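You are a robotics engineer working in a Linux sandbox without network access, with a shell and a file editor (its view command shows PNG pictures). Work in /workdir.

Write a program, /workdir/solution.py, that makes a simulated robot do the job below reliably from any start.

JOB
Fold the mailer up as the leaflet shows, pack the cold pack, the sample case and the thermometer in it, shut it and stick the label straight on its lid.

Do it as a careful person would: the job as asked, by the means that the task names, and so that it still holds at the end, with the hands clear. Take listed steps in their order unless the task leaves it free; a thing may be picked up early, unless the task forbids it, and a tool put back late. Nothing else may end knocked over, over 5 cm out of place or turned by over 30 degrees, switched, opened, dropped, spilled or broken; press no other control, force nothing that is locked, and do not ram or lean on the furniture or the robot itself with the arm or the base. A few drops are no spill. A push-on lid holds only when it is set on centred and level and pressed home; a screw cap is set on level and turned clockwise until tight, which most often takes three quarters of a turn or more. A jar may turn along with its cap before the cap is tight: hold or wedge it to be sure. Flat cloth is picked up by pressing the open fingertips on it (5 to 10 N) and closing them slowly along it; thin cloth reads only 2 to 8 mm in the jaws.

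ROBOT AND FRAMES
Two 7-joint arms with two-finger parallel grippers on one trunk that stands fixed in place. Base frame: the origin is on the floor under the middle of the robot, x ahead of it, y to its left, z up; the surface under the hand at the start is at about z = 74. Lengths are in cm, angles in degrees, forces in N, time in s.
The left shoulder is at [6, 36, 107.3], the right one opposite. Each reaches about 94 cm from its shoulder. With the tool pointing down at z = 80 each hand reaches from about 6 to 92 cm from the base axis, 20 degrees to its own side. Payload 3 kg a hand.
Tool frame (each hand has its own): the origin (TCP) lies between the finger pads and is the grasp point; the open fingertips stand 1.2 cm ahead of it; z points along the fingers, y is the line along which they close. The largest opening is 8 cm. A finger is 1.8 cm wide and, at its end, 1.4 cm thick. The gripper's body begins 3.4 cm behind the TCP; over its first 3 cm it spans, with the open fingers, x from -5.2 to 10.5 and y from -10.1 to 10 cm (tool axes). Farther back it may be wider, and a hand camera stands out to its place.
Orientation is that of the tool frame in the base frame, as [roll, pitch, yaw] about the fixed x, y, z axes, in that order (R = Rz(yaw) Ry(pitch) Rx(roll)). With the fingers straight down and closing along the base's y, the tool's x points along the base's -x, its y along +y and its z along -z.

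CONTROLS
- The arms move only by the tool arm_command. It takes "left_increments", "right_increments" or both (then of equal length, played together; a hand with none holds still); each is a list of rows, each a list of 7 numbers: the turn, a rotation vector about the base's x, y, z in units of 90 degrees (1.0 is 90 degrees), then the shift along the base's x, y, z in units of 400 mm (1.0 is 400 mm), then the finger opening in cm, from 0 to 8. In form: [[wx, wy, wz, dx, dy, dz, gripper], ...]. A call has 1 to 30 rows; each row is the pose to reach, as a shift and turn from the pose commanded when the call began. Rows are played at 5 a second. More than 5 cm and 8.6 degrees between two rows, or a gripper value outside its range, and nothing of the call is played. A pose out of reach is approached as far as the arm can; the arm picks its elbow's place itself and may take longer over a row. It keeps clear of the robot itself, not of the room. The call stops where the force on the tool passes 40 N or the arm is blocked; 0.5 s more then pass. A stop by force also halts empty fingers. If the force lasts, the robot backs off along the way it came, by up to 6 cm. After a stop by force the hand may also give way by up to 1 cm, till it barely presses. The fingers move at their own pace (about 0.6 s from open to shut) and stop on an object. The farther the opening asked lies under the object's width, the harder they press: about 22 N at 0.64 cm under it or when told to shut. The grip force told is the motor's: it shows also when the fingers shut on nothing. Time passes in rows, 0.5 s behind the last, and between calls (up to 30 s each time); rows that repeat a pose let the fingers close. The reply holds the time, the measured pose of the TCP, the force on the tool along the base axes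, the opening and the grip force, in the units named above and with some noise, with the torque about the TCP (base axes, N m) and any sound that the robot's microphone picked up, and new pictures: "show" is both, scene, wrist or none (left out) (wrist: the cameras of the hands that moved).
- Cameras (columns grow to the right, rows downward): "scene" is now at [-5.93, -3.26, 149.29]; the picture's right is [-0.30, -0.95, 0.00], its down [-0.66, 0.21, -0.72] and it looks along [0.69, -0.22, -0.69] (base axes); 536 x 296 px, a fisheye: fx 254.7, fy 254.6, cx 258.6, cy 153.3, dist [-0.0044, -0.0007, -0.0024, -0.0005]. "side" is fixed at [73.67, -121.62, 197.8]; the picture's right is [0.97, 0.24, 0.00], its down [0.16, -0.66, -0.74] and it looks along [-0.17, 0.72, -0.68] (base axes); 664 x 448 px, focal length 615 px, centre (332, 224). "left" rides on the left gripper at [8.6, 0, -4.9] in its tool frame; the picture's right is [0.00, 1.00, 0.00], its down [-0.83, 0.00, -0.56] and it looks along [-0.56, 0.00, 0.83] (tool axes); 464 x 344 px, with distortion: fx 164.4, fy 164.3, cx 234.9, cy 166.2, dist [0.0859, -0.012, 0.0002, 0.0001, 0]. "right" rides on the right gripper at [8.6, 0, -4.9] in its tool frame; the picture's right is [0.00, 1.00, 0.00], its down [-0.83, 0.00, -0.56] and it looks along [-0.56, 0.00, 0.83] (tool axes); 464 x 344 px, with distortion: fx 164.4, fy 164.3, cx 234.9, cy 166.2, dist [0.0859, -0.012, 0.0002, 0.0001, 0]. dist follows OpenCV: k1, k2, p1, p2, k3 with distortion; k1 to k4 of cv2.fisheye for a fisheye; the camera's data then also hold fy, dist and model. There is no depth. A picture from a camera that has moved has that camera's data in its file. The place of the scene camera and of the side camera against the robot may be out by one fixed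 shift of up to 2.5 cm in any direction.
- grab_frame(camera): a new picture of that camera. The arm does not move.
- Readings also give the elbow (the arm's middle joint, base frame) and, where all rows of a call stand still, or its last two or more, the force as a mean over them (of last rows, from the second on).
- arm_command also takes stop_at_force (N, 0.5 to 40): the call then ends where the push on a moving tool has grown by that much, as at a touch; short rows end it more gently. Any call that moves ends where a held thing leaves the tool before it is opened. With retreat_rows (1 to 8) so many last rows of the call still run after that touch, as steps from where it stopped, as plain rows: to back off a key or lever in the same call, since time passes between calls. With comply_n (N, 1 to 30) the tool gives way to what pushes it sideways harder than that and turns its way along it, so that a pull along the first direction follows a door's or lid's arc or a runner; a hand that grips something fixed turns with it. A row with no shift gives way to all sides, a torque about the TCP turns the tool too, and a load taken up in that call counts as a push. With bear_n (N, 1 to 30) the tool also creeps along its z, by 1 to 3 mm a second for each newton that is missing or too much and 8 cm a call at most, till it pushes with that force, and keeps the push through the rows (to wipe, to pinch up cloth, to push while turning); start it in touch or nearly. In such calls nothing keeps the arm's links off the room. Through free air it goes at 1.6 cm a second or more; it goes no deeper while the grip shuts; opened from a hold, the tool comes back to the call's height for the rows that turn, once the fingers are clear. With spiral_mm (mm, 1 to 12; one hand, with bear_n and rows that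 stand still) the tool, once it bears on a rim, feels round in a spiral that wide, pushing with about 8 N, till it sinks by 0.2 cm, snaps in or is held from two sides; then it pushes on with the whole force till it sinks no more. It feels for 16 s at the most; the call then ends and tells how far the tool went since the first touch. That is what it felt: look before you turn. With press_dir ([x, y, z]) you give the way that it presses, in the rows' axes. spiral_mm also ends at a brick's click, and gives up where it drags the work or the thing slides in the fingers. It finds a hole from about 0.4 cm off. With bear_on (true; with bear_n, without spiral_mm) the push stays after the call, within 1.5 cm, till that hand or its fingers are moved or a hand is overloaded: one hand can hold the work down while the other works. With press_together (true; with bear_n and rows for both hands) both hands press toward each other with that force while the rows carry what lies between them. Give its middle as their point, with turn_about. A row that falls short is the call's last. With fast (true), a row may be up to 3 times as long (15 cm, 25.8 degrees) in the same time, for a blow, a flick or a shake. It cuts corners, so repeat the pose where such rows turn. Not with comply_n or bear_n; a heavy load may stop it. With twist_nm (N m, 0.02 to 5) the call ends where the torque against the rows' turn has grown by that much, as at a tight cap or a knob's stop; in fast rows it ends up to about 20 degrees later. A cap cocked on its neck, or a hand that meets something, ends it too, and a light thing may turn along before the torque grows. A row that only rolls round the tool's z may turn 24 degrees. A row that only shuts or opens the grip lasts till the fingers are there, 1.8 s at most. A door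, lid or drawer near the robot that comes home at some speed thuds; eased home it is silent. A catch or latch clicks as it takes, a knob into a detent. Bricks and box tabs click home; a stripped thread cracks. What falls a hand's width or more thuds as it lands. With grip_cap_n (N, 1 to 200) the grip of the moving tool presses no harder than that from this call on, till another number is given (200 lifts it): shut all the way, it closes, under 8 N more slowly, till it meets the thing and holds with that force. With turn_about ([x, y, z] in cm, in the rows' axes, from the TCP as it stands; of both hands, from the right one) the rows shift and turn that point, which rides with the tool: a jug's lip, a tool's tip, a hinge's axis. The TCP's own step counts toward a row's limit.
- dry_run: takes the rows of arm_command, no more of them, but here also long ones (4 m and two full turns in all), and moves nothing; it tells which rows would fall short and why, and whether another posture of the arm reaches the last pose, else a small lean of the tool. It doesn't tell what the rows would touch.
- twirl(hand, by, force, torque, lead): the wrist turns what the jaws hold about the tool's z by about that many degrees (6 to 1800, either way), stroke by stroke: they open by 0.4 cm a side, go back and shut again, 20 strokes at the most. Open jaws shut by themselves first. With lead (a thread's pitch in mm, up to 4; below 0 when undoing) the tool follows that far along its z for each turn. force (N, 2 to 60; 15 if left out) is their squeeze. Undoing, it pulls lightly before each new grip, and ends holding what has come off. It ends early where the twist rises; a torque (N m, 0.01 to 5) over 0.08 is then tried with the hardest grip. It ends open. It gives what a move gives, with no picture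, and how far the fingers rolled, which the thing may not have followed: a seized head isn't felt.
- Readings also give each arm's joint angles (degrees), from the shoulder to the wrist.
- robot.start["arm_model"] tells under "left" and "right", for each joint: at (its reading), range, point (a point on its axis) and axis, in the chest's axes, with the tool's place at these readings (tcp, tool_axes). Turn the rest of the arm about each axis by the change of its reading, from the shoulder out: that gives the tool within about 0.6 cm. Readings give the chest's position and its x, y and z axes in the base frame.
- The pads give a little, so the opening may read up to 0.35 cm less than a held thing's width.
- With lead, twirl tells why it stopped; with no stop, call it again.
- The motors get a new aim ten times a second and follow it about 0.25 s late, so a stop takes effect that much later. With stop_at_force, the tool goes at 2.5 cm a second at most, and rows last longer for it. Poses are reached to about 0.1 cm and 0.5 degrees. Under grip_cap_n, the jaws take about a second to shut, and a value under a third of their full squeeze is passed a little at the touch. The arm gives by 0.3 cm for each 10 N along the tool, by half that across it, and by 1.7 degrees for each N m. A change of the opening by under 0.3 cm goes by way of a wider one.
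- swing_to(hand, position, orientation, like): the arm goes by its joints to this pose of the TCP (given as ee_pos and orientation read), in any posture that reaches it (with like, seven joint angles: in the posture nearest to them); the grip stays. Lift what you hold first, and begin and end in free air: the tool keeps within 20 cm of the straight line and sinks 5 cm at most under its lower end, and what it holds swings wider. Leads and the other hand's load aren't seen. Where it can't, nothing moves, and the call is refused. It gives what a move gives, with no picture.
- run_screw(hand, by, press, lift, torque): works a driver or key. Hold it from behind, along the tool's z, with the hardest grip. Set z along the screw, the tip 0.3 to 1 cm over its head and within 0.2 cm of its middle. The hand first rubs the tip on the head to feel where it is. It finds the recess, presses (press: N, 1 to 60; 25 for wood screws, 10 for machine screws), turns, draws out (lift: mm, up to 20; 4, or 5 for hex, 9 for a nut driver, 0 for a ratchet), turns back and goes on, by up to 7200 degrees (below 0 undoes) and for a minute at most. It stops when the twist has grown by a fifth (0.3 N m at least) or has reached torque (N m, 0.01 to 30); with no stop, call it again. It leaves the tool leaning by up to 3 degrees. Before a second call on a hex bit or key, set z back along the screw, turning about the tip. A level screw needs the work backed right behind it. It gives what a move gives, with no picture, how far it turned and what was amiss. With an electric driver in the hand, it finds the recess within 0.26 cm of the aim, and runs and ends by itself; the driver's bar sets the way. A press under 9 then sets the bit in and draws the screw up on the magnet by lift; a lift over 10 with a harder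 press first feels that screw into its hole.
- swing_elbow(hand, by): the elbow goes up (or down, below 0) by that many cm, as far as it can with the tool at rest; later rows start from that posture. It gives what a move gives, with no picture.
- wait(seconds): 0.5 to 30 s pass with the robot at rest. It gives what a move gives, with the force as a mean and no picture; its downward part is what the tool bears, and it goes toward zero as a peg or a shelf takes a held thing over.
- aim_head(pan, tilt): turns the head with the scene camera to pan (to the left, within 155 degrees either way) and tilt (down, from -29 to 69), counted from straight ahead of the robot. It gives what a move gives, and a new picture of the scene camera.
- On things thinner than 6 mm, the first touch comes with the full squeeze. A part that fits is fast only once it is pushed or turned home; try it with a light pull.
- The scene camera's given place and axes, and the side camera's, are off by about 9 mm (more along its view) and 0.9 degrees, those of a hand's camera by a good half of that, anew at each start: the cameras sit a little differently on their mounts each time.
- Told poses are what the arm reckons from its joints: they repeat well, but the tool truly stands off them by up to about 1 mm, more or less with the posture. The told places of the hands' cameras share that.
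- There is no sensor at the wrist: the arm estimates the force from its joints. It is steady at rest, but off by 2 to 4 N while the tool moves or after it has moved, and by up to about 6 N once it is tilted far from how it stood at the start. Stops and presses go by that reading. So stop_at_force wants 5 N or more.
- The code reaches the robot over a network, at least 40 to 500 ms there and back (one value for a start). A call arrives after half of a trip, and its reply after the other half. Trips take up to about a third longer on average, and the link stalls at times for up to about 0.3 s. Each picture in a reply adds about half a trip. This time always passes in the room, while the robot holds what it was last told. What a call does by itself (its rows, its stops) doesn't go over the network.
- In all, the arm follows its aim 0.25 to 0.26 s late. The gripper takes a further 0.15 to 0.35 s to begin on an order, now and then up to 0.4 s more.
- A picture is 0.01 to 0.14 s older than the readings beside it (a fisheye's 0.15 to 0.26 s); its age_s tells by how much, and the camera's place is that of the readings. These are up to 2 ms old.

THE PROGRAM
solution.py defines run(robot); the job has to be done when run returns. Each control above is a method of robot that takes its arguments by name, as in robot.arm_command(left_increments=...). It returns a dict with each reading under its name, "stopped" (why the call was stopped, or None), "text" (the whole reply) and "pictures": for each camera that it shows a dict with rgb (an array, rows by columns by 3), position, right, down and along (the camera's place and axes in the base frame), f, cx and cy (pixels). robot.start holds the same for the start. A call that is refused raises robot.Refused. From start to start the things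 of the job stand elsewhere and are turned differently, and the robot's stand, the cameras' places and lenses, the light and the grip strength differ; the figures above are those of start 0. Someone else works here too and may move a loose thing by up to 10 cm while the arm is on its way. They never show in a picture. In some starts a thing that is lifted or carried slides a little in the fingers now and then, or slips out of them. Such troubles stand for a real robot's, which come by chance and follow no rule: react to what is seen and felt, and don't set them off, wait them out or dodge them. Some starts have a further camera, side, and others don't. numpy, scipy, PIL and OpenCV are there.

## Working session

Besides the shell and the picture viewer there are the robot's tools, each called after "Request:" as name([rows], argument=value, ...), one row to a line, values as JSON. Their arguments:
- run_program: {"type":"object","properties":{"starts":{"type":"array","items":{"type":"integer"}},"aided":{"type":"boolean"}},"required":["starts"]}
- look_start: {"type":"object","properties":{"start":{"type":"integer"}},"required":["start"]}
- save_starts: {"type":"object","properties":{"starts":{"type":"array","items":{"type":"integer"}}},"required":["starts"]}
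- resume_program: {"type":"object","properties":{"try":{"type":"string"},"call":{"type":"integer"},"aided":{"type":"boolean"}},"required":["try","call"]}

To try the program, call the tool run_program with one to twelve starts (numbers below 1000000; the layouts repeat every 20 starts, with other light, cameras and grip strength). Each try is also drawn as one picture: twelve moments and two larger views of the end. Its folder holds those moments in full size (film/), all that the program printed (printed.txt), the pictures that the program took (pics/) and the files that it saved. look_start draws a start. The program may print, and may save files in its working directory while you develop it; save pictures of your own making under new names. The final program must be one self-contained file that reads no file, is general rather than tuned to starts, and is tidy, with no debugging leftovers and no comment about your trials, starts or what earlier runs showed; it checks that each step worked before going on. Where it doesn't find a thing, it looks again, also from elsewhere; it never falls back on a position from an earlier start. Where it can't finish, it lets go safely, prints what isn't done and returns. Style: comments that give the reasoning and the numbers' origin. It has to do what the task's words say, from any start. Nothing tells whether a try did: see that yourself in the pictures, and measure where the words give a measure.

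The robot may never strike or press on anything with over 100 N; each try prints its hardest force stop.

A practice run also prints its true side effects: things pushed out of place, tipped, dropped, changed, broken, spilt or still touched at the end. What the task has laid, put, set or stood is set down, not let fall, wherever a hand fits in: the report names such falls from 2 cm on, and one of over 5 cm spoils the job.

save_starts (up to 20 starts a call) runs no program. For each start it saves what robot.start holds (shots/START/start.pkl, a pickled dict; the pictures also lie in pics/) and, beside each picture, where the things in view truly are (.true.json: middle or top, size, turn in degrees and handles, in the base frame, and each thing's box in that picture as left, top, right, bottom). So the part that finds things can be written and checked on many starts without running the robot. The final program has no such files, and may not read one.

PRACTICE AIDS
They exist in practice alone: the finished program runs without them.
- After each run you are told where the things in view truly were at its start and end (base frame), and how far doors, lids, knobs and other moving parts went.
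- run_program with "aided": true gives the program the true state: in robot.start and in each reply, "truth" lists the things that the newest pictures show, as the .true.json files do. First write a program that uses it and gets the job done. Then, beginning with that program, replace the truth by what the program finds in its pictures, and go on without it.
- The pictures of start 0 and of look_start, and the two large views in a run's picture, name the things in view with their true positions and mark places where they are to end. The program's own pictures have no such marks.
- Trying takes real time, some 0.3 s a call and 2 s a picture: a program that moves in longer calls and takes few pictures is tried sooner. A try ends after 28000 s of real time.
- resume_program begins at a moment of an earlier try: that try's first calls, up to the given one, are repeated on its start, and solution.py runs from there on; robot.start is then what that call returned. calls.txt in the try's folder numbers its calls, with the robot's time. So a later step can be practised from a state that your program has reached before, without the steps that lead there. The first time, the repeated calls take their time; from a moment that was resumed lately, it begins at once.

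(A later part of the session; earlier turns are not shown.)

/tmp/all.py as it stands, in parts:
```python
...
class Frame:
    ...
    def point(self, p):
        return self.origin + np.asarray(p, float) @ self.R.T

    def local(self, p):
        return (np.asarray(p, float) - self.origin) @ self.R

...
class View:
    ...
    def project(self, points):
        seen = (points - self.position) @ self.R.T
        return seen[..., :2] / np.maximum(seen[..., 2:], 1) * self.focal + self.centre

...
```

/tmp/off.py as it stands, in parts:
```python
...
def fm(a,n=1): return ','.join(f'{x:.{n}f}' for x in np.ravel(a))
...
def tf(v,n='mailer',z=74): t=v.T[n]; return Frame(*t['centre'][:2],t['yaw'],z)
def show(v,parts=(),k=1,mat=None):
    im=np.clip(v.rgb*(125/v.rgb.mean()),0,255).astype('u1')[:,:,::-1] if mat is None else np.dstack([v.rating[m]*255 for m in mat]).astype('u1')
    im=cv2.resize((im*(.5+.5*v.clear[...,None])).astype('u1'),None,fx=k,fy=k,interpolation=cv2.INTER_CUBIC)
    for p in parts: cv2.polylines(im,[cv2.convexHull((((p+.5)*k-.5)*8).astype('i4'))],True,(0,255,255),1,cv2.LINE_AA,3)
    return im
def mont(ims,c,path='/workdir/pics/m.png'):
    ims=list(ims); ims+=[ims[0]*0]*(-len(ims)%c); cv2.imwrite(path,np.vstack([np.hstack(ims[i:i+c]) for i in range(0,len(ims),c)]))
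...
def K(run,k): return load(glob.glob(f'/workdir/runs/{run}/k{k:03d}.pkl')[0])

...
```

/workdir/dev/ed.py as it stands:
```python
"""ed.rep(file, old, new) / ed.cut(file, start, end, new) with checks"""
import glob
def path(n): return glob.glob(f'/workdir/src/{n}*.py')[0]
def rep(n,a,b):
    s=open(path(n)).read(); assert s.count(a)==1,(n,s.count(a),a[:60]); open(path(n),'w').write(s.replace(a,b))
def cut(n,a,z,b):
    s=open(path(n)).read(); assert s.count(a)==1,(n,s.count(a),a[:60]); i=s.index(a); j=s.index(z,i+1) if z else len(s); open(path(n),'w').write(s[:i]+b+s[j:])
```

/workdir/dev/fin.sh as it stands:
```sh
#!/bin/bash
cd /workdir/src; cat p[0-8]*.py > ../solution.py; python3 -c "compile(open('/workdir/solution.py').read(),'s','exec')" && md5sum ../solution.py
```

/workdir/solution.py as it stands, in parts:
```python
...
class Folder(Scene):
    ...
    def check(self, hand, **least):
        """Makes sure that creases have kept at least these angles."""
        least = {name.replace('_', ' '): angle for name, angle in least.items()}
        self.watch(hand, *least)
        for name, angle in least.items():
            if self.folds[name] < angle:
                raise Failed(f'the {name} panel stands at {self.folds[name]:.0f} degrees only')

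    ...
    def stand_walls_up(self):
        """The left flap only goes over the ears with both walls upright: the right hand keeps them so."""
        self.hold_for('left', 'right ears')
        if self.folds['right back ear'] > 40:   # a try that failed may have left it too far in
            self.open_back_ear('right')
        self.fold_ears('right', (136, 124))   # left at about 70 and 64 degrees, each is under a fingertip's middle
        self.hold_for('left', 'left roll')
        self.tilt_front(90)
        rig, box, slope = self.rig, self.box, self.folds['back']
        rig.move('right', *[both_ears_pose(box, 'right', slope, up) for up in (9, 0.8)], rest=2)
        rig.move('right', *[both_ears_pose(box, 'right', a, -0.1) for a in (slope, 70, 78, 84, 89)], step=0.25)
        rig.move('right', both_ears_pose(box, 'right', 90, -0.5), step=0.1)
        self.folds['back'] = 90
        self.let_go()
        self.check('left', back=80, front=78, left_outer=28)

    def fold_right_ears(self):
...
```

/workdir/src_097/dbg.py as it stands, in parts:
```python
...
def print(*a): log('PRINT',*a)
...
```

```bash
cd /workdir && f(){ grep "roll_flap\|stand_walls_up:[0-9]* *l:\|seat_tabs" $1 | sed -E 's/ q[-0-9,]*//g; s/lock_side:[0-9]* //; s/roll_flap:[0-9]* //' | sed -n "$2"; }; f runs/104_start145/trace.txt 7,40p; echo; f runs/101_start145/trace.txt 1,28p
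```

```text
302 stand_walls_up:1555 l:41.56,7.16,78.88 f-1,-1,2 o0.3 r:51.29,-12.58,82.78 f-0,1,-2 o1.18
303 stand_walls_up:1556 l:41.56,7.16,78.88 f-1,-0,4 o0.3 r:48.07,-12.58,80.47 f-2,0,0 o1.18
304 stand_walls_up:1557 l:41.59,7.16,78.88 f1,-1,2 o0.3 r:47.99,-12.59,80.24 f-4,-1,7 o1.11
312 l:47.78,25.25,81.29 f-1,-1,2 o4.0 r:48.04,-12.60,80.24 f-3,-1,6 o1.11
313 l:47.87,10.36,83.15 f-6,4,14 o3.89 r:48.04,-12.59,80.26 f-1,-1,6 o1.15
314 l:47.89,10.33,83.15 f-6,4,15 o3.85 r:47.99,-12.60,80.42 f-0,-0,-1 o1.22
315 l:47.94,8.92,78.37 f-1,0,4 o3.0 r:48.01,-12.61,80.46 f-1,0,2 o1.18
316 seat_tabs:1518 l:47.93,9.42,78.30 f-1,1,-1 o2.44 r:48.03,-12.62,80.46 f-0,-0,1 o1.18
317 seat_tabs:1520 l:47.91,9.41,78.29 f-2,-2,-0 o2.37 r:47.93,-18.61,90.69 f-0,1,-2 o1.18
318 seat_tabs:1521 l:47.88,9.59,78.31 f-0,-1,1 o1.44 r:47.95,-18.56,90.71 f-0,0,-2 o1.18
319 seat_tabs:1522 l:47.87,9.89,78.43 f-1,-2,0 o0.93 r:47.95,-18.56,90.71 f-1,-0,-2 o1.18
320 seat_tabs:1522 l:47.90,10.23,78.42 f-0,-1,1 o0.89 r:47.95,-18.56,90.71 f-1,-0,-2 o1.18
321 seat_tabs:1522 l:47.90,10.16,78.40 f-2,-0,0 o0.89 r:47.95,-18.56,90.71 f-1,0,-2 o1.18
322 seat_tabs:1522 l:47.85,10.13,78.37 f-1,-0,-0 o0.89 r:47.95,-18.56,90.71 f-1,-0,-2 o1.18
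323 seat_tabs:1526 l:47.86,10.12,78.37 f-0,0,-0 o1.41 r:47.95,-18.56,90.71 f-0,-0,-2 o1.18
324 seat_tabs:1527 l:47.93,10.06,77.61 f-2,1,6 o1.41 r:47.93,-18.56,90.71 f-0,-0,-2 o1.18
325 seat_tabs:1529 l:47.92,10.11,77.55 f0,-0,3 o0.89 r:47.94,-18.56,90.71 f-1,-0,-2 o1.18
326 seat_tabs:1529 l:47.84,10.10,77.53 f0,-1,4 o0.89 r:47.94,-18.56,90.71 f-1,-0,-2 o1.18
327 seat_tabs:1531 l:47.84,10.09,77.53 f-4,1,14 o0.89 r:47.92,-18.56,90.72 f-1,-0,-2 o1.18
328 seat_tabs:1532 l:47.86,10.07,77.49 f-3,2,13 o0.93 r:47.92,-18.56,90.72 f-0,-0,-2 o1.18
329 seat_tabs:1535 l:47.87,10.07,77.48 f-5,4,20 o0.93 r:47.91,-18.56,90.73 f-0,-0,-2 o1.18
330 seat_tabs:1535 l:47.90,10.06,77.48 f-8,4,27 o0.93 r:47.95,-18.52,90.76 f-0,-0,-2 o1.18
331 seat_tabs:1536 l:47.93,10.05,77.52 f0,-1,2 o0.93 r:48.00,-18.53,90.73 f-0,0,-2 o1.18
332 seat_tabs:1526 l:47.88,10.02,77.56 f-2,-1,2 o1.33 r:48.00,-18.53,90.73 f-0,0,-2 o1.18
333 seat_tabs:1527 l:47.89,10.05,77.57 f-2,-1,4 o1.26 r:48.00,-18.53,90.73 f-0,-0,-2 o1.18
334 seat_tabs:1529 l:47.90,10.05,77.53 f-1,-1,3 o0.89 r:48.00,-18.53,90.73 f-0,-0,-2 o1.18
335 seat_tabs:1529 l:47.90,10.04,77.53 f-1,-1,2 o0.89 r:48.00,-18.53,90.73 f-0,0,-2 o1.18
336 seat_tabs:1531 l:47.90,10.03,77.52 f-5,2,14 o0.89 r:47.98,-18.53,90.74 f-0,0,-2 o1.18
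337 seat_tabs:1532 l:47.93,10.03,77.49 f-4,2,13 o0.93 r:47.98,-18.53,90.74 f-0,-0,-2 o1.18
338 seat_tabs:1535 l:47.95,10.03,77.48 f-6,3,18 o0.93 r:47.97,-18.53,90.75 f-0,-0,-2 o1.18
339 seat_tabs:1535 l:47.96,10.02,77.44 f-5,1,22 o0.96 r:47.97,-18.53,90.75 f-0,0,-2 o1.18
340 seat_tabs:1535 l:47.96,10.00,77.42 f-7,4,31 o1.0 r:47.95,-18.53,90.76 f-0,0,-2 o1.18
341 seat_tabs:1536 l:47.84,10.04,77.47 f-1,-1,1 o0.93 r:48.00,-18.52,90.73 f-0,0,-2 o1.18
342 seat_tabs:1526 l:47.85,10.04,77.57 f-2,-2,-0 o1.37 r:48.00,-18.53,90.73 f-0,0,-2 o1.18

278 stand_walls_up:1542 l:41.60,7.18,78.91 f-2,-2,4 o0.3 r:51.37,-12.58,82.77 f-0,-1,-2 o1.26
279 stand_walls_up:1543 l:41.59,7.18,78.90 f-1,-1,2 o0.3 r:48.07,-12.68,80.40 f0,0,0 o1.26
280 stand_walls_up:1544 l:41.61,7.18,78.90 f-0,-2,3 o0.3 r:48.02,-12.63,80.24 f-2,-1,6 o1.18
288 l:47.83,25.31,81.36 f-2,0,2 o4.0 r:48.05,-12.65,80.22 f-2,-2,6 o1.18
289 l:47.87,10.46,82.78 f-2,4,3 o3.92 r:48.19,-12.74,80.39 f2,-3,10 o1.11
290 l:47.86,10.42,82.76 f-2,4,2 o3.92 r:48.11,-12.76,80.45 f2,-4,1 o1.15
291 l:47.96,8.87,78.40 f-0,-3,3 o3.22 r:48.02,-12.64,80.55 f0,0,1 o1.26
292 seat_tabs:1507 l:47.85,9.49,78.39 f1,-3,2 o2.52 r:48.00,-12.63,80.45 f-0,1,-2 o1.26
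293 seat_tabs:1507 l:47.84,9.44,78.45 f-1,-1,1 o2.29 r:48.03,-12.66,80.49 f0,0,1 o1.26
294 seat_tabs:1509 l:47.86,9.48,78.41 f0,-1,1 o2.33 r:47.98,-18.57,90.75 f-0,-0,-2 o1.26
295 seat_tabs:1510 l:47.91,9.61,78.44 f0,-0,3 o1.85 r:47.93,-18.64,90.74 f-0,-1,-1 o1.26
296 seat_tabs:1511 l:47.87,9.74,78.56 f-1,-0,1 o1.29 r:47.93,-18.64,90.74 f-0,-1,-1 o1.26
297 seat_tabs:1511 l:47.86,10.07,78.59 f0,-2,4 o1.15 r:47.93,-18.64,90.74 f-1,-1,-2 o1.26
298 seat_tabs:1511 l:47.91,10.09,78.58 f-1,-1,4 o1.15 r:47.93,-18.64,90.74 f-1,-1,-2 o1.26
299 seat_tabs:1511 l:47.92,10.03,78.56 f-1,-1,4 o1.07 r:47.93,-18.64,90.74 f-1,-1,-2 o1.26
300 seat_tabs:1515 l:47.85,10.00,78.48 f-1,-1,1 o1.33 r:47.93,-18.64,90.74 f-1,-1,-2 o1.26
301 seat_tabs:1516 l:47.86,10.00,78.43 f-1,-2,-1 o1.66 r:47.94,-18.65,90.73 f-0,-1,-2 o1.26
302 seat_tabs:1516 l:47.92,10.10,77.76 f-2,0,6 o1.44 r:47.97,-18.62,90.76 f-0,-0,-2 o1.26
303 seat_tabs:1518 l:47.96,10.08,77.74 f-2,-0,7 o0.93 r:47.97,-18.62,90.76 f-0,-0,-2 o1.26
304 seat_tabs:1518 l:47.97,10.08,77.74 f-1,0,5 o0.93 r:47.97,-18.62,90.76 f-1,-0,-2 o1.26
305 seat_tabs:1520 l:47.97,10.07,77.74 f-3,2,17 o0.93 r:47.95,-18.62,90.77 f-1,-0,-2 o1.26
306 seat_tabs:1521 l:47.92,10.11,77.41 f-1,-2,8 o0.93 r:47.97,-18.62,90.76 f-0,-0,-2 o1.26
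307 seat_tabs:1524 l:47.92,10.11,77.39 f-4,1,15 o0.93 r:47.96,-18.62,90.77 f-0,-1,-2 o1.26
308 seat_tabs:1524 l:47.94,10.09,77.32 f-4,3,22 o0.93 r:47.95,-18.62,90.78 f-1,-1,-2 o1.26
309 seat_tabs:1524 l:47.95,10.07,77.27 f-6,3,27 o0.93 r:47.94,-18.62,90.78 f-0,-1,-2 o1.26
310 l:48.01,10.03,77.29 f-2,-1,0 o3.03 r:47.98,-18.62,90.76 f-0,-1,-2 o1.26
311 l:48.00,9.98,77.25 f-1,-1,2 o3.03 r:47.97,-18.62,90.77 f0,-0,-2 o1.26
312 l:47.80,10.09,87.08 f-1,-1,-0 o3.03 r:48.00,-18.63,90.73 f0,-1,-2 o1.26
```

View /workdir/runs/104_start145/film.png

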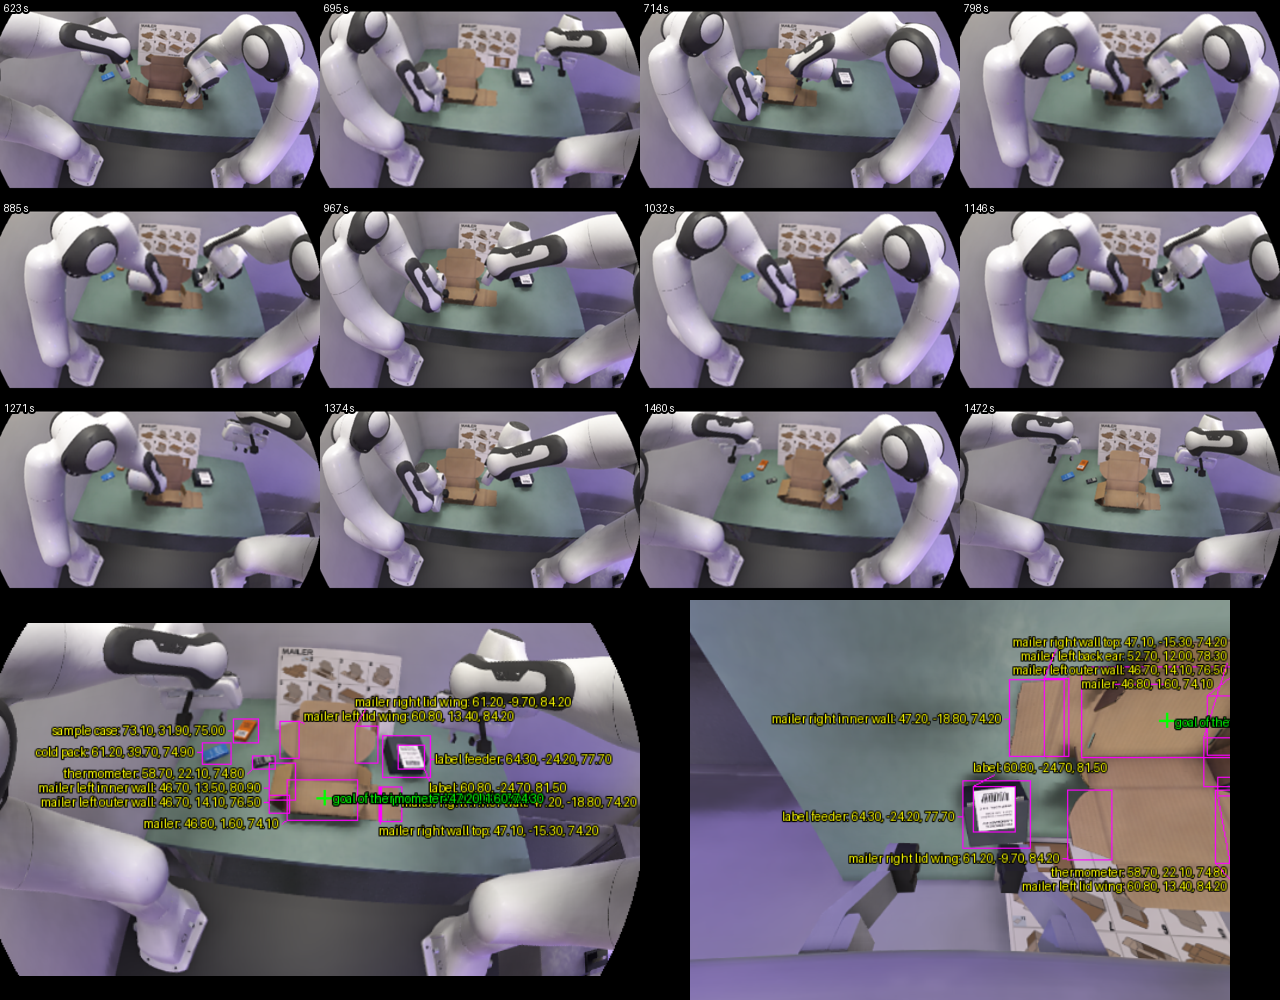

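```bash
cd /workdir/dev && cat > t.py <<'E'
from off import *
ims=[]
for run,k in (('104_start145',42),('104_start145',43)):
    v=K(run,k); F=tf(v)
    for n,t in v.T.items():
        if 'now' in t and any(w in n for w in('left','back','front wall','mailer lid')): print(k,n[7:],fm(F.local(t['centre'])),t['now'],end='; ')
    print()
    p=v.project(F.point([[-10,0,4]]))[0].astype(int)
    ims.append(show(v,k=4)[(p[1]-55)*4:(p[1]+55)*4,(p[0]-65)*4:(p[0]+65)*4])
mont(ims,2)
E
python3 t.py
```

```text
42 right back ear 11.4,3.7,3.1 62.6; 42 front wall -0.0,-6.4,3.3 89.7; 42 back wall 0.0,6.3,3.3 92.1; 42 lid 0.0,5.9,12.7 0.1; 42 left lid wing -11.5,6.0,12.8 -1.2; 
43 left lid wing -11.6,7.8,12.7 -1.0; 43 left wall top -10.0,-0.0,6.6 71.9; 43 left front ear -10.0,-3.9,3.5 89.7; 43 left outer wall -10.4,-0.0,3.3 89.8; 43 left inner wall -9.7,-0.0,3.6 107.1; 43 left back ear -10.0,3.9,3.5 89.7; 43 lid -0.1,7.8,12.6 0.3; 43 front wall -0.0,-6.8,3.3 83.5; 
```

View /workdir/pics/m.png

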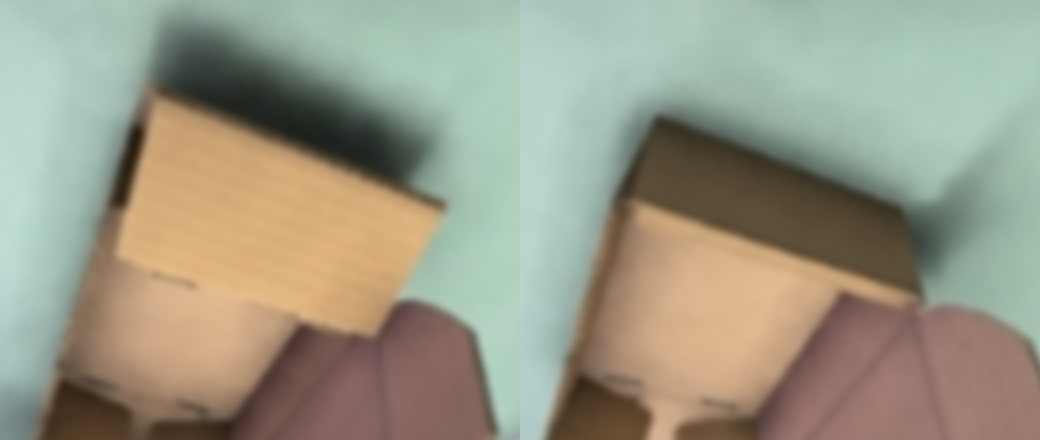

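```bash
cd /workdir/dev && cat > e.py <<'E'
from ed import *
rep('p6',"        self.check('left', back=80, front=78, left_outer=28)\n","        self.check('left', back=86, front=78, left_outer=28)   # a wall that leans lifts its ear into the flap's way\n")
E
python3 e.py; cd ..; dev/fin.sh; diff solution.py solution_097.py; cp solution.py solution_105.py; rm -rf src_105; cp -r src src_105
```

```text
f23a9cbeb5b6cfe601d9ae54a24e16bf  ../solution.py
1092c1092
<     """A fingertip on the cut corner of each of two ears that are folded in by 60 to 70 degrees."""
---
>     """A fingertip on the cut corner of each of two ears that are folded in by about 70 degrees."""
1435,1445d1434
<     def open_back_ear(self, hand):
<         """Draws a back ear out again from its inner side; bent back to 25 degrees, it stays at under 50."""
<         def at(*args):
<             return ear_pose(self.box, hand, 'back', min(self.folds['back'], 75), *args)
<         way_in = [at(90, -2.8, 0, 10), at(90, -2.8)]
<         arc = [at(angle, -2.2) for angle in np.linspace(85, 25, 9)]   # 2.2: the card and the leaning finger
<         self.tilt_front(75)
<         self.rig.move(hand, *way_in)
<         self.rig.move(hand, *arc, step=1)
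<         self.rig.move(hand, *arc[::-1], *way_in[::-1])
< 
1549,1551c1538
<         if self.folds['right back ear'] > 40:   # a try that failed may have left it too far in
<             self.open_back_ear('right')
<         self.fold_ears('right', (136, 124))   # left at about 70 and 64 degrees, each is under a fingertip's middle
---
>         self.fold_ears('right', (139, 130))   # part of the way in, where it can push on both corners
1560c1547
<         self.check('left', back=86, front=78, left_outer=28)   # a wall that leans lifts its ear into the flap's way
---
>         self.check('left', back=80, front=78, left_outer=28)
```

Request:
run_program(starts=[160,163,164,165,166,167,169,170,171,174,176,179])

```text
start 160: the program ran to its end; ended at 1133 s after 634 calls; force stops 0; side effects: none; picture: runs/105_start160/film.png
truly, at the start (base frame, cm): mailer middle [49.9, 4.4, 74.1], turned 162.0 degrees; cold pack middle [59.8, 40.0, 74.9], turned -135.0 degrees; mailer inside top [49.7, 4.0, 74.3], turned 162.0 degrees; sample case middle [45.7, 44.7, 75.0], turned -59.0 degrees; thermometer middle [53.7, 23.0, 74.8], turned 170.0 degrees; label middle [50.3, -37.3, 81.5], turned -69.0 degrees; mailer left lid wing middle [55.0, -17.3, 74.1], turned to 0.0 degrees (shut 90.0, open 0.0); mailer lid middle [44.1, -13.6, 74.1], turned to 0.0 degrees (shut 90.0, open 0.0); mailer left back ear middle [59.2, -8.5, 74.1], turned to 0.0 degrees (shut 90.0, open 0.0); mailer back wall middle [46.9, -4.7, 74.1], turned to -0.0 degrees (shut 90.0, open 0.0); mailer tuck flap middle [41.3, -22.2, 74.1], turned to -0.0 degrees (shut 90.0, open 0.0); mailer left outer wall middle [62.7, 0.3, 74.1], turned to 0.0 degrees (shut 90.0, open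 0.0); mailer left wall top middle [66.0, -0.8, 74.1], turned to 0.0 degrees (shut 90.0, open 0.0); label feeder middle [53.6, -36.1, 77.7], turned -69.0 degrees; mailer right lid wing middle [33.0, -10.2, 74.1], turned to 0.0 degrees (shut 90.0, open 0.0); mailer left inner wall middle [69.3, -1.8, 74.1], turned to 0.0 degrees (shut 90.0, open 0.0)
truly, at the end (base frame, cm): mailer middle [48.2, -3.6, 74.1], turned -90.0 degrees; cold pack middle [48.7, -8.6, 75.2], turned -90.0 degrees; mailer inside top [48.6, -3.6, 74.3], turned -90.0 degrees; sample case middle [48.6, 1.0, 75.3], turned -91.0 degrees; thermometer middle [48.4, -3.7, 75.1], turned 90.0 degrees; label middle [47.9, -4.8, 80.4], turned -90.0 degrees; label feeder middle [53.6, -36.1, 77.7], turned -69.0 degrees; mailer right wall top middle [48.1, -13.6, 80.5], turned to 89.3 degrees (shut 90.0, open 0.0); mailer right outer wall middle [48.1, -13.9, 77.3], turned to 89.5 degrees (shut 90.0, open 0.0); mailer right front ear middle [44.3, -13.6, 77.4], turned to 89.5 degrees (shut 90.0, open 0.0); mailer right lid wing middle [48.5, -12.8, 77.9], turned to 89.1 degrees (shut 90.0, open 0.0); mailer right inner wall middle [48.1, -13.2, 77.4], turned to 90.1 degrees (shut 90.0, open 0.0); mailer right back ear middle [51.8, -13.6, 77.3], turned to 89.5 degrees (shut 90.0, open 0.0); mailer left wall top middle [48.2, 6.5, 80.5], turned to 85.5 degrees (shut 90.0, open 0.0); mailer left outer wall middle [48.2, 6.8, 77.3], turned to 89.5 degrees (shut 90.0, open 0.0); mailer left front ear middle [44.3, 6.5, 77.4], turned to 89.5 degrees (shut 90.0, open 0.0)
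truly, parts that move: mailer left lid wing turns from 90 (shut) to 0 (open) degrees: 0 at the start, 0 to 166.4 on the way, 91.1 at the end; mailer lid turns from 90 (shut) to 0 (open) degrees: 0 at the start, -1.4 to 94.2 on the way, 94.2 at the end; mailer left back ear turns from 90 (shut) to 0 (open) degrees: 0 at the start, 0 to 170.3 on the way, 89.5 at the end; mailer back wall turns from 90 (shut) to 0 (open) degrees: -0 at the start, -0 to 135.9 on the way, 87.9 at the end; mailer tuck flap turns from 90 (shut) to 0 (open) degrees: -0 at the start, -0 to 107.7 on the way, 84.9 at the end; mailer left outer wall turns from 90 (shut) to 0 (open) degrees: 0 at the start, -0.5 to 93.4 on the way, 89.5 at the end; mailer left wall top turns from 90 (shut) to 0 (open) degrees: 0 at the start, 0 to 98.8 on the way, 85.5 at the end; mailer right lid wing turns from 90 (shut) to 0 (open) degrees: 0 at the start, 0 to 165.9 on the way, 89.1 at the end

start 163: the program ran to its end; ended at 1146 s after 698 calls; force stops 0; side effects: none; picture: runs/105_start163/film.png
truly, at the start (base frame, cm): mailer middle [53.0, -7.0, 74.1], turned 91.0 degrees; cold pack middle [58.0, 27.2, 74.9], turned -149.0 degrees; mailer inside top [52.6, -7.0, 74.3], turned 91.0 degrees; sample case middle [40.2, 41.2, 75.0], turned -103.0 degrees; thermometer middle [38.9, 20.8, 74.8], turned -99.0 degrees; label middle [35.3, -35.4, 81.5], turned -125.0 degrees; mailer right inner wall middle [52.6, 13.4, 74.1], turned to 0.0 degrees (shut 90.0, open 0.0); mailer right wall top middle [52.7, 10.0, 74.1], turned to 0.0 degrees (shut 90.0, open 0.0); mailer right outer wall middle [52.7, 6.5, 74.1], turned to 0.0 degrees (shut 90.0, open 0.0); mailer right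 back ear middle [43.3, 5.7, 74.1], turned to 0.0 degrees (shut 90.0, open 0.0); mailer left wall top middle [53.2, -24.0, 74.1], turned to 0.0 degrees (shut 90.0, open 0.0); mailer left outer wall middle [53.2, -20.5, 74.1], turned to 0.0 degrees (shut 90.0, open 0.0); mailer left front ear middle [62.6, -19.7, 74.1], turned to -0.0 degrees (shut 90.0, open 0.0); mailer left inner wall middle [53.3, -27.4, 74.1], turned to 0.0 degrees (shut 90.0, open 0.0); mailer right front ear middle [62.2, 6.0, 74.1], turned to -0.0 degrees (shut 90.0, open 0.0); mailer left back ear middle [43.7, -20.0, 74.1], turned to 0.0 degrees (shut 90.0, open 0.0)
truly, at the end (base frame, cm): mailer middle [47.5, -3.0, 74.1], turned -89.0 degrees; cold pack middle [48.0, -8.0, 75.2], turned -90.0 degrees; mailer inside top [47.9, -3.0, 74.3], turned -89.0 degrees; sample case middle [47.8, 1.6, 75.3], turned -90.0 degrees; thermometer middle [47.5, -3.2, 75.1], turned 90.0 degrees; label middle [47.1, -4.5, 80.4], turned -88.0 degrees; label feeder middle [38.2, -37.5, 77.7], turned -125.0 degrees; mailer right wall top middle [47.6, -13.1, 80.5], turned to 89.5 degrees (shut 90.0, open 0.0); mailer right outer wall middle [47.6, -13.4, 77.3], turned to 89.5 degrees (shut 90.0, open 0.0); mailer right lid wing middle [47.8, -12.3, 77.9], turned to 89.1 degrees (shut 90.0, open 0.0); mailer right front ear middle [43.8, -13.1, 77.4], turned to 89.5 degrees (shut 90.0, open 0.0); mailer right inner wall middle [47.6, -12.7, 77.4], turned to 89.8 degrees (shut 90.0, open 0.0); mailer left wall top middle [47.4, 7.0, 80.5], turned to 85.1 degrees (shut 90.0, open 0.0); mailer left outer wall middle [47.4, 7.3, 77.3], turned to 89.6 degrees (shut 90.0, open 0.0); mailer left front ear middle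 [43.5, 6.9, 77.4], turned to 89.5 degrees (shut 90.0, open 0.0); mailer left lid wing middle [47.6, 6.2, 77.9], turned to 89.8 degrees (shut 90.0, open 0.0)
truly, parts that move: mailer right inner wall turns from 90 (shut) to 0 (open) degrees: 0 at the start, 0 to 109.9 on the way, 89.8 at the end; mailer right wall top turns from 90 (shut) to 0 (open) degrees: 0 at the start, 0 to 98 on the way, 89.5 at the end; mailer right outer wall turns from 90 (shut) to 0 (open) degrees: 0 at the start, -1 to 90.6 on the way, 89.5 at the end; mailer right back ear turns from 90 (shut) to 0 (open) degrees: 0 at the start, 0 to 163.4 on the way, 89.6 at the end; mailer left wall top turns from 90 (shut) to 0 (open) degrees: 0 at the start, 0 to 98.1 on the way, 85.1 at the end; mailer left outer wall turns from 90 (shut) to 0 (open) degrees: 0 at the start, -0.1 to 93.4 on the way, 89.6 at the end; mailer left front ear turns from 90 (shut) to 0 (open) degrees: -0 at the start, -0 to 169.5 on the way, 89.5 at the end; mailer left inner wall turns from 90 (shut) to 0 (open) degrees: 0 at the start, 0 to 110.7 on the way, 94.2 at the end

start 164: the program ran to its end; ended at 1215 s after 680 calls; force stops 1, the hardest at 40 N; side effects: none; picture: runs/105_start164/film.png
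truly, at the start (base frame, cm): mailer middle [38.1, -4.2, 74.1], turned -112.0 degrees; cold pack middle [60.7, 26.3, 74.9], turned -154.0 degrees; mailer inside top [38.5, -4.4, 74.3], turned -112.0 degrees; sample case middle [42.6, 44.2, 75.0], turned 91.0 degrees; thermometer middle [42.0, 27.4, 74.8], turned 145.0 degrees; label middle [57.4, -38.0, 81.5], turned -80.0 degrees; mailer left inner wall middle [45.9, 14.7, 74.1], turned to 0.0 degrees (shut 90.0, open 0.0); label feeder middle [60.9, -37.4, 77.7], turned -80.0 degrees; mailer tuck flap middle [64.0, -14.9, 74.1], turned to -0.0 degrees (shut 90.0, open 0.0); mailer left wall top middle [44.6, 11.5, 74.1], turned to 0.0 degrees (shut 90.0, open 0.0); mailer right lid wing middle [51.4, -22.2, 74.1], turned to 0.0 degrees (shut 90.0, open 0.0); mailer lid middle [55.6, -11.4, 74.1], turned to -0.0 degrees (shut 90.0, open 0.0); mailer left back ear middle [51.7, 4.1, 74.1], turned to 0.0 degrees (shut 90.0, open 0.0); mailer left outer wall middle [43.2, 8.3, 74.1], turned to 0.0 degrees (shut 90.0, open 0.0); mailer leaflet middle [84.6, 0.0, 87.3], turned -90.0 degrees; mailer left lid wing middle [60.1, -0.8, 74.1], turned to 0.0 degrees (shut 90.0, open 0.0)
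truly, at the end (base frame, cm): mailer middle [46.9, 0.6, 74.1], turned -89.0 degrees; cold pack middle [46.9, -4.3, 75.2], turned 91.0 degrees; mailer inside top [47.3, 0.6, 74.3], turned -89.0 degrees; sample case middle [46.8, 5.2, 75.3], turned -89.0 degrees; thermometer middle [46.8, 0.5, 75.1], turned 91.0 degrees; label middle [46.7, -0.9, 80.4], turned -88.0 degrees; label feeder middle [61.0, -37.4, 77.7], turned -80.0 degrees; mailer left wall top middle [46.7, 10.6, 80.5], turned to 83.7 degrees (shut 90.0, open 0.0); mailer right wall top middle [47.1, -9.4, 80.5], turned to 86.9 degrees (shut 90.0, open 0.0); mailer left outer wall middle [46.7, 10.9, 77.3], turned to 89.6 degrees (shut 90.0, open 0.0); mailer left lid wing middle [47.0, 9.8, 77.9], turned to 90.3 degrees (shut 90.0, open 0.0); mailer left inner wall middle [46.7, 10.2, 77.4], turned to 95.6 degrees (shut 90.0, open 0.0); mailer left back ear middle [50.3, 10.7, 77.2], turned to 89.6 degrees (shut 90.0, open 0.0); mailer left front ear middle [42.9, 10.5, 77.4], turned to 89.5 degrees (shut 90.0, open 0.0); mailer right outer wall middle [47.1, -9.8, 77.3], turned to 89.5 degrees (shut 90.0, open 0.0); mailer right front ear middle [43.3, -9.5, 77.4], turned to 89.5 degrees (shut 90.0, open 0.0)
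truly, parts that move: mailer left inner wall turns from 90 (shut) to 0 (open) degrees: 0 at the start, 0 to 112.8 on the way, 95.6 at the end; mailer tuck flap turns from 90 (shut) to 0 (open) degrees: -0 at the start, -0.6 to 107.1 on the way, 85.8 at the end; mailer left wall top turns from 90 (shut) to 0 (open) degrees: 0 at the start, 0 to 98.7 on the way, 83.7 at the end; mailer right lid wing turns from 90 (shut) to 0 (open) degrees: 0 at the start, 0 to 169 on the way, 89.1 at the end; mailer lid turns from 90 (shut) to 0 (open) degrees: -0 at the start, -1.5 to 93.4 on the way, 93.4 at the end; mailer left back ear turns from 90 (shut) to 0 (open) degrees: 0 at the start, 0 to 169.8 on the way, 89.6 at the end; mailer left outer wall turns from 90 (shut) to 0 (open) degrees: 0 at the start, -0.1 to 93.6 on the way, 89.6 at the end; mailer left lid wing turns from 90 (shut) to 0 (open) degrees: 0 at the start, -1.5 to 169.7 on the way, 90.3 at the end
A try to make room for the blank failed: the thermometer is not in the fingers.
A try to lock the left side failed: the arm stopped: stopped in row 1 (right hand): the force on the tool passed its limit at 40 N (the readings are from after the stop); the commanded pose is now the measured one.

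start 165: the program ran to its end; ended at 1181 s after 634 calls; force stops 1, the hardest at 41 N; side effects: none; picture: runs/105_start165/film.png
truly, at the start (base frame, cm): mailer middle [37.0, -1.4, 74.1], turned -85.0 degrees; cold pack middle [48.1, 35.5, 74.9], turned -144.0 degrees; mailer inside top [37.4, -1.4, 74.3], turned -85.0 degrees; sample case middle [34.5, 32.2, 75.0], turned -101.0 degrees; thermometer middle [57.7, 28.6, 74.8], turned -161.0 degrees; label middle [60.8, -24.7, 81.5], turned -81.0 degrees; mailer left inner wall middle [35.3, 18.9, 74.1], turned to 0.0 degrees (shut 90.0, open 0.0); mailer right back ear middle [47.4, -13.5, 74.1], turned to 0.0 degrees (shut 90.0, open 0.0); mailer right lid wing middle [56.9, -11.4, 74.1], turned to 0.0 degrees (shut 90.0, open 0.0); mailer left back ear middle [45.3, 12.2, 74.1], turned to 0.0 degrees (shut 90.0, open 0.0); mailer left wall top middle [35.6, 15.5, 74.1], turned to 0.0 degrees (shut 90.0, open 0.0); label feeder middle [64.3, -24.2, 77.7], turned -81.0 degrees; mailer left outer wall middle [35.9, 12.0, 74.1], turned to 0.0 degrees (shut 90.0, open 0.0); mailer back wall middle [46.5, -0.6, 74.1], turned to -0.0 degrees (shut 90.0, open 0.0); mailer right outer wall middle [38.0, -14.9, 74.1], turned to 0.0 degrees (shut 90.0, open 0.0); mailer left lid wing middle [55.0, 11.6, 74.1], turned to 0.0 degrees (shut 90.0, open 0.0)
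truly, at the end (base frame, cm): mailer middle [47.7, -2.3, 74.1], turned -90.0 degrees; cold pack middle [48.4, -7.4, 75.2], turned -91.0 degrees; mailer inside top [48.1, -2.3, 74.3], turned -90.0 degrees; sample case middle [48.0, 2.2, 75.3], turned -91.0 degrees; thermometer middle [48.3, -2.4, 75.1], turned -89.0 degrees; label middle [47.5, -3.9, 80.4], turned -89.0 degrees; mailer right wall top middle [47.7, -12.3, 80.5], turned to 90.2 degrees (shut 90.0, open 0.0); mailer right outer wall middle [47.7, -12.7, 77.3], turned to 89.5 degrees (shut 90.0, open 0.0); label feeder middle [64.3, -24.2, 77.7], turned -81.0 degrees; mailer right lid wing middle [48.0, -11.6, 77.9], turned to 89.1 degrees (shut 90.0, open 0.0); mailer right front ear middle [43.9, -12.4, 77.4], turned to 89.5 degrees (shut 90.0, open 0.0); mailer right inner wall middle [47.7, -12.0, 77.3], turned to 89.2 degrees (shut 90.0, open 0.0); mailer right back ear middle [51.3, -12.3, 77.2], turned to 89.6 degrees (shut 90.0, open 0.0); mailer left wall top middle [47.6, 7.7, 80.5], turned to 86.6 degrees (shut 90.0, open 0.0); mailer left outer wall middle [47.6, 8.0, 77.3], turned to 89.5 degrees (shut 90.0, open 0.0); mailer left front ear middle [43.8, 7.7, 77.4], turned to 89.5 degrees (shut 90.0, open 0.0)
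truly, parts that move: mailer left inner wall turns from 90 (shut) to 0 (open) degrees: 0 at the start, 0 to 110.2 on the way, 92.7 at the end; mailer right back ear turns from 90 (shut) to 0 (open) degrees: 0 at the start, 0 to 163.1 on the way, 89.6 at the end; mailer right lid wing turns from 90 (shut) to 0 (open) degrees: 0 at the start, 0 to 166 on the way, 89.1 at the end; mailer left back ear turns from 90 (shut) to 0 (open) degrees: 0 at the start, 0 to 170.3 on the way, 89.6 at the end; mailer left wall top turns from 90 (shut) to 0 (open) degrees: 0 at the start, 0 to 98.7 on the way, 86.6 at the end; mailer left outer wall turns from 90 (shut) to 0 (open) degrees: 0 at the start, -0.9 to 93.7 on the way, 89.5 at the end; mailer back wall turns from 90 (shut) to 0 (open) degrees: -0 at the start, -0 to 136.3 on the way, 88.6 at the end; mailer right outer wall turns from 90 (shut) to 0 (open) degrees: 0 at the start, -2.7 to 90.6 on the way, 89.5 at the end

start 166: the program ran to its end; ended at 1004 s after 596 calls; force stops 1, the hardest at 40 N; side effects: none; picture: runs/105_start166/film.png
truly, at the start (base frame, cm): mailer middle [52.3, -3.5, 74.1], turned -109.0 degrees; cold pack middle [63.7, 27.9, 74.9], turned -93.0 degrees; mailer inside top [52.6, -3.6, 74.3], turned -109.0 degrees; sample case middle [43.5, 34.8, 75.0], turned -151.0 degrees; thermometer middle [54.0, 37.6, 74.8], turned -83.0 degrees; label middle [63.7, -34.1, 81.5], turned -110.0 degrees; mailer right outer wall middle [47.9, -16.3, 74.1], turned to 0.0 degrees (shut 90.0, open 0.0); mailer right wall top middle [46.8, -19.6, 74.1], turned to 0.0 degrees (shut 90.0, open 0.0); mailer left inner wall middle [58.8, 15.8, 74.1], turned to 0.0 degrees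 (shut 90.0, open 0.0); mailer right back ear middle [57.0, -18.7, 74.1], turned to 0.0 degrees (shut 90.0, open 0.0); mailer right inner wall middle [45.7, -22.8, 74.1], turned to 0.0 degrees (shut 90.0, open 0.0); mailer left wall top middle [57.7, 12.6, 74.1], turned to 0.0 degrees (shut 90.0, open 0.0); mailer left front ear middle [47.5, 11.7, 74.1], turned to -0.0 degrees (shut 90.0, open 0.0); mailer right front ear middle [39.2, -12.6, 74.1], turned to -0.0 degrees (shut 90.0, open 0.0); mailer left outer wall middle [56.6, 9.3, 74.1], turned to 0.0 degrees (shut 90.0, open 0.0); mailer back wall middle [61.3, -6.6, 74.1], turned to -0.0 degrees (shut 90.0, open 0.0)
truly, at the end (base frame, cm): mailer middle [48.2, -2.7, 74.1], turned -90.0 degrees; cold pack middle [48.9, -7.5, 75.2], turned 90.0 degrees; mailer inside top [48.6, -2.7, 74.3], turned -90.0 degrees; sample case middle [48.8, 2.3, 75.3], turned -90.0 degrees; thermometer middle [48.8, -2.6, 75.1], turned -90.0 degrees; label middle [48.2, -4.2, 80.4], turned -91.0 degrees; mailer right wall top middle [48.2, -12.7, 80.5], turned to 89.1 degrees (shut 90.0, open 0.0); mailer right outer wall middle [48.2, -13.1, 77.3], turned to 89.5 degrees (shut 90.0, open 0.0); mailer right front ear middle [44.4, -12.7, 77.4], turned to 89.5 degrees (shut 90.0, open 0.0); mailer right lid wing middle [48.4, -11.9, 77.9], turned to 89.7 degrees (shut 90.0, open 0.0); mailer right inner wall middle [48.2, -12.3, 77.4], turned to 90.2 degrees (shut 90.0, open 0.0); mailer right back ear middle [51.8, -12.7, 77.2], turned to 89.6 degrees (shut 90.0, open 0.0); mailer left wall top middle [48.2, 7.3, 80.5], turned to 85.1 degrees (shut 90.0, open 0.0); label feeder middle [67.0, -35.3, 77.7], turned -110.0 degrees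; mailer left outer wall middle [48.2, 7.7, 77.3], turned to 89.6 degrees (shut 90.0, open 0.0); mailer left front ear middle [44.3, 7.3, 77.4], turned to 89.5 degrees (shut 90.0, open 0.0)
truly, parts that move: mailer right outer wall turns from 90 (shut) to 0 (open) degrees: 0 at the start, -0.7 to 90.4 on the way, 89.5 at the end; mailer right wall top turns from 90 (shut) to 0 (open) degrees: 0 at the start, 0 to 97.1 on the way, 89.1 at the end; mailer left inner wall turns from 90 (shut) to 0 (open) degrees: 0 at the start, 0 to 111.9 on the way, 94.2 at the end; mailer right back ear turns from 90 (shut) to 0 (open) degrees: 0 at the start, 0 to 164 on the way, 89.6 at the end; mailer right inner wall turns from 90 (shut) to 0 (open) degrees: 0 at the start, 0 to 109.9 on the way, 90.2 at the end; mailer left wall top turns from 90 (shut) to 0 (open) degrees: 0 at the start, -0.1 to 98.3 on the way, 85.1 at the end; mailer left front ear turns from 90 (shut) to 0 (open) degrees: -0 at the start, -0 to 168.1 on the way, 89.5 at the end; mailer right front ear turns from 90 (shut) to 0 (open) degrees: -0 at the start, -0 to 172 on the way, 89.5 at the end

start 167: the program ran to its end; ended at 1226 s after 721 calls; force stops 0; side effects: none; picture: runs/105_start167/film.png
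truly, at the start (base frame, cm): mailer middle [33.6, -3.4, 74.1], turned -101.0 degrees; cold pack middle [55.7, 29.5, 74.9], turned 17.0 degrees; mailer inside top [34.0, -3.5, 74.3], turned -101.0 degrees; sample case middle [29.0, 49.3, 75.0], turned -103.0 degrees; thermometer middle [27.1, 37.9, 74.8], turned 59.0 degrees; label middle [35.1, -34.9, 81.5], turned -88.0 degrees; mailer lid middle [52.2, -7.0, 74.1], turned to -0.0 degrees (shut 90.0, open 0.0); mailer left lid wing middle [54.5, 4.3, 74.1], turned to 0.0 degrees (shut 90.0, open 0.0); mailer left inner wall middle [37.5, 16.6, 74.1], turned to 0.0 degrees (shut 90.0, open 0.0); mailer tuck flap middle [61.1, -8.7, 74.1], turned to -0.0 degrees (shut 90.0, open 0.0); mailer back wall middle [43.0, -5.3, 74.1], turned to -0.0 degrees (shut 90.0, open 0.0); mailer left back ear middle [45.3, 7.4, 74.1], turned to 0.0 degrees (shut 90.0, open 0.0); mailer leaflet middle [79.6, 0.0, 87.3], turned -90.0 degrees; mailer left wall top middle [36.8, 13.2, 74.1], turned to 0.0 degrees (shut 90.0, open 0.0); mailer right lid wing middle [50.2, -18.4, 74.1], turned to 0.0 degrees (shut 90.0, open 0.0); mailer right back ear middle [40.5, -17.9, 74.1], turned to 0.0 degrees (shut 90.0, open 0.0)
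truly, at the end (base frame, cm): mailer middle [47.8, -3.0, 74.1], turned -90.0 degrees; cold pack middle [48.2, -7.8, 75.2], turned 90.0 degrees; mailer inside top [48.2, -3.0, 74.3], turned -90.0 degrees; sample case middle [48.2, 1.7, 75.3], turned -91.0 degrees; thermometer middle [48.1, -3.0, 75.1], turned 89.0 degrees; label middle [47.2, -4.2, 80.4], turned -89.0 degrees; label feeder middle [38.6, -34.8, 77.7], turned -88.0 degrees; mailer right wall top middle [47.7, -13.0, 80.5], turned to 87.5 degrees (shut 90.0, open 0.0); mailer right outer wall middle [47.7, -13.3, 77.3], turned to 89.5 degrees (shut 90.0, open 0.0); mailer right lid wing middle [47.9, -12.2, 77.9], turned to 89.1 degrees (shut 90.0, open 0.0); mailer right front ear middle [43.9, -13.0, 77.4], turned to 89.7 degrees (shut 90.0, open 0.0); mailer right inner wall middle [47.7, -12.6, 77.4], turned to 91.9 degrees (shut 90.0, open 0.0); mailer right back ear middle [51.3, -13.0, 77.2], turned to 89.6 degrees (shut 90.0, open 0.0); mailer left wall top middle [47.8, 7.0, 80.5], turned to 84.2 degrees (shut 90.0, open 0.0); mailer left outer wall middle [47.8, 7.4, 77.3], turned to 89.6 degrees (shut 90.0, open 0.0); mailer left front ear middle [44.0, 7.0, 77.4], turned to 89.5 degrees (shut 90.0, open 0.0)
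truly, parts that move: mailer lid turns from 90 (shut) to 0 (open) degrees: -0 at the start, -2 to 93.2 on the way, 93 at the end; mailer left lid wing turns from 90 (shut) to 0 (open) degrees: 0 at the start, -1.5 to 165.5 on the way, 89.1 at the end; mailer left inner wall turns from 90 (shut) to 0 (open) degrees: 0 at the start, 0 to 112.1 on the way, 95.1 at the end; mailer tuck flap turns from 90 (shut) to 0 (open) degrees: -0 at the start, -0 to 105.3 on the way, 86.3 at the end; mailer back wall turns from 90 (shut) to 0 (open) degrees: -0 at the start, -0 to 136.3 on the way, 89.1 at the end; mailer left back ear turns from 90 (shut) to 0 (open) degrees: 0 at the start, 0 to 170.7 on the way, 89.6 at the end; mailer left wall top turns from 90 (shut) to 0 (open) degrees: 0 at the start, 0 to 98.2 on the way, 84.2 at the end; mailer right lid wing turns from 90 (shut) to 0 (open) degrees: 0 at the start, 0 to 166.3 on the way, 89.1 at the end
A try to find the things failed: the sample case is not in sight.

start 169: the program ran to its end; ended at 996 s after 561 calls; force stops 1, the hardest at 40 N; side effects: none; picture: runs/105_start169/film.png
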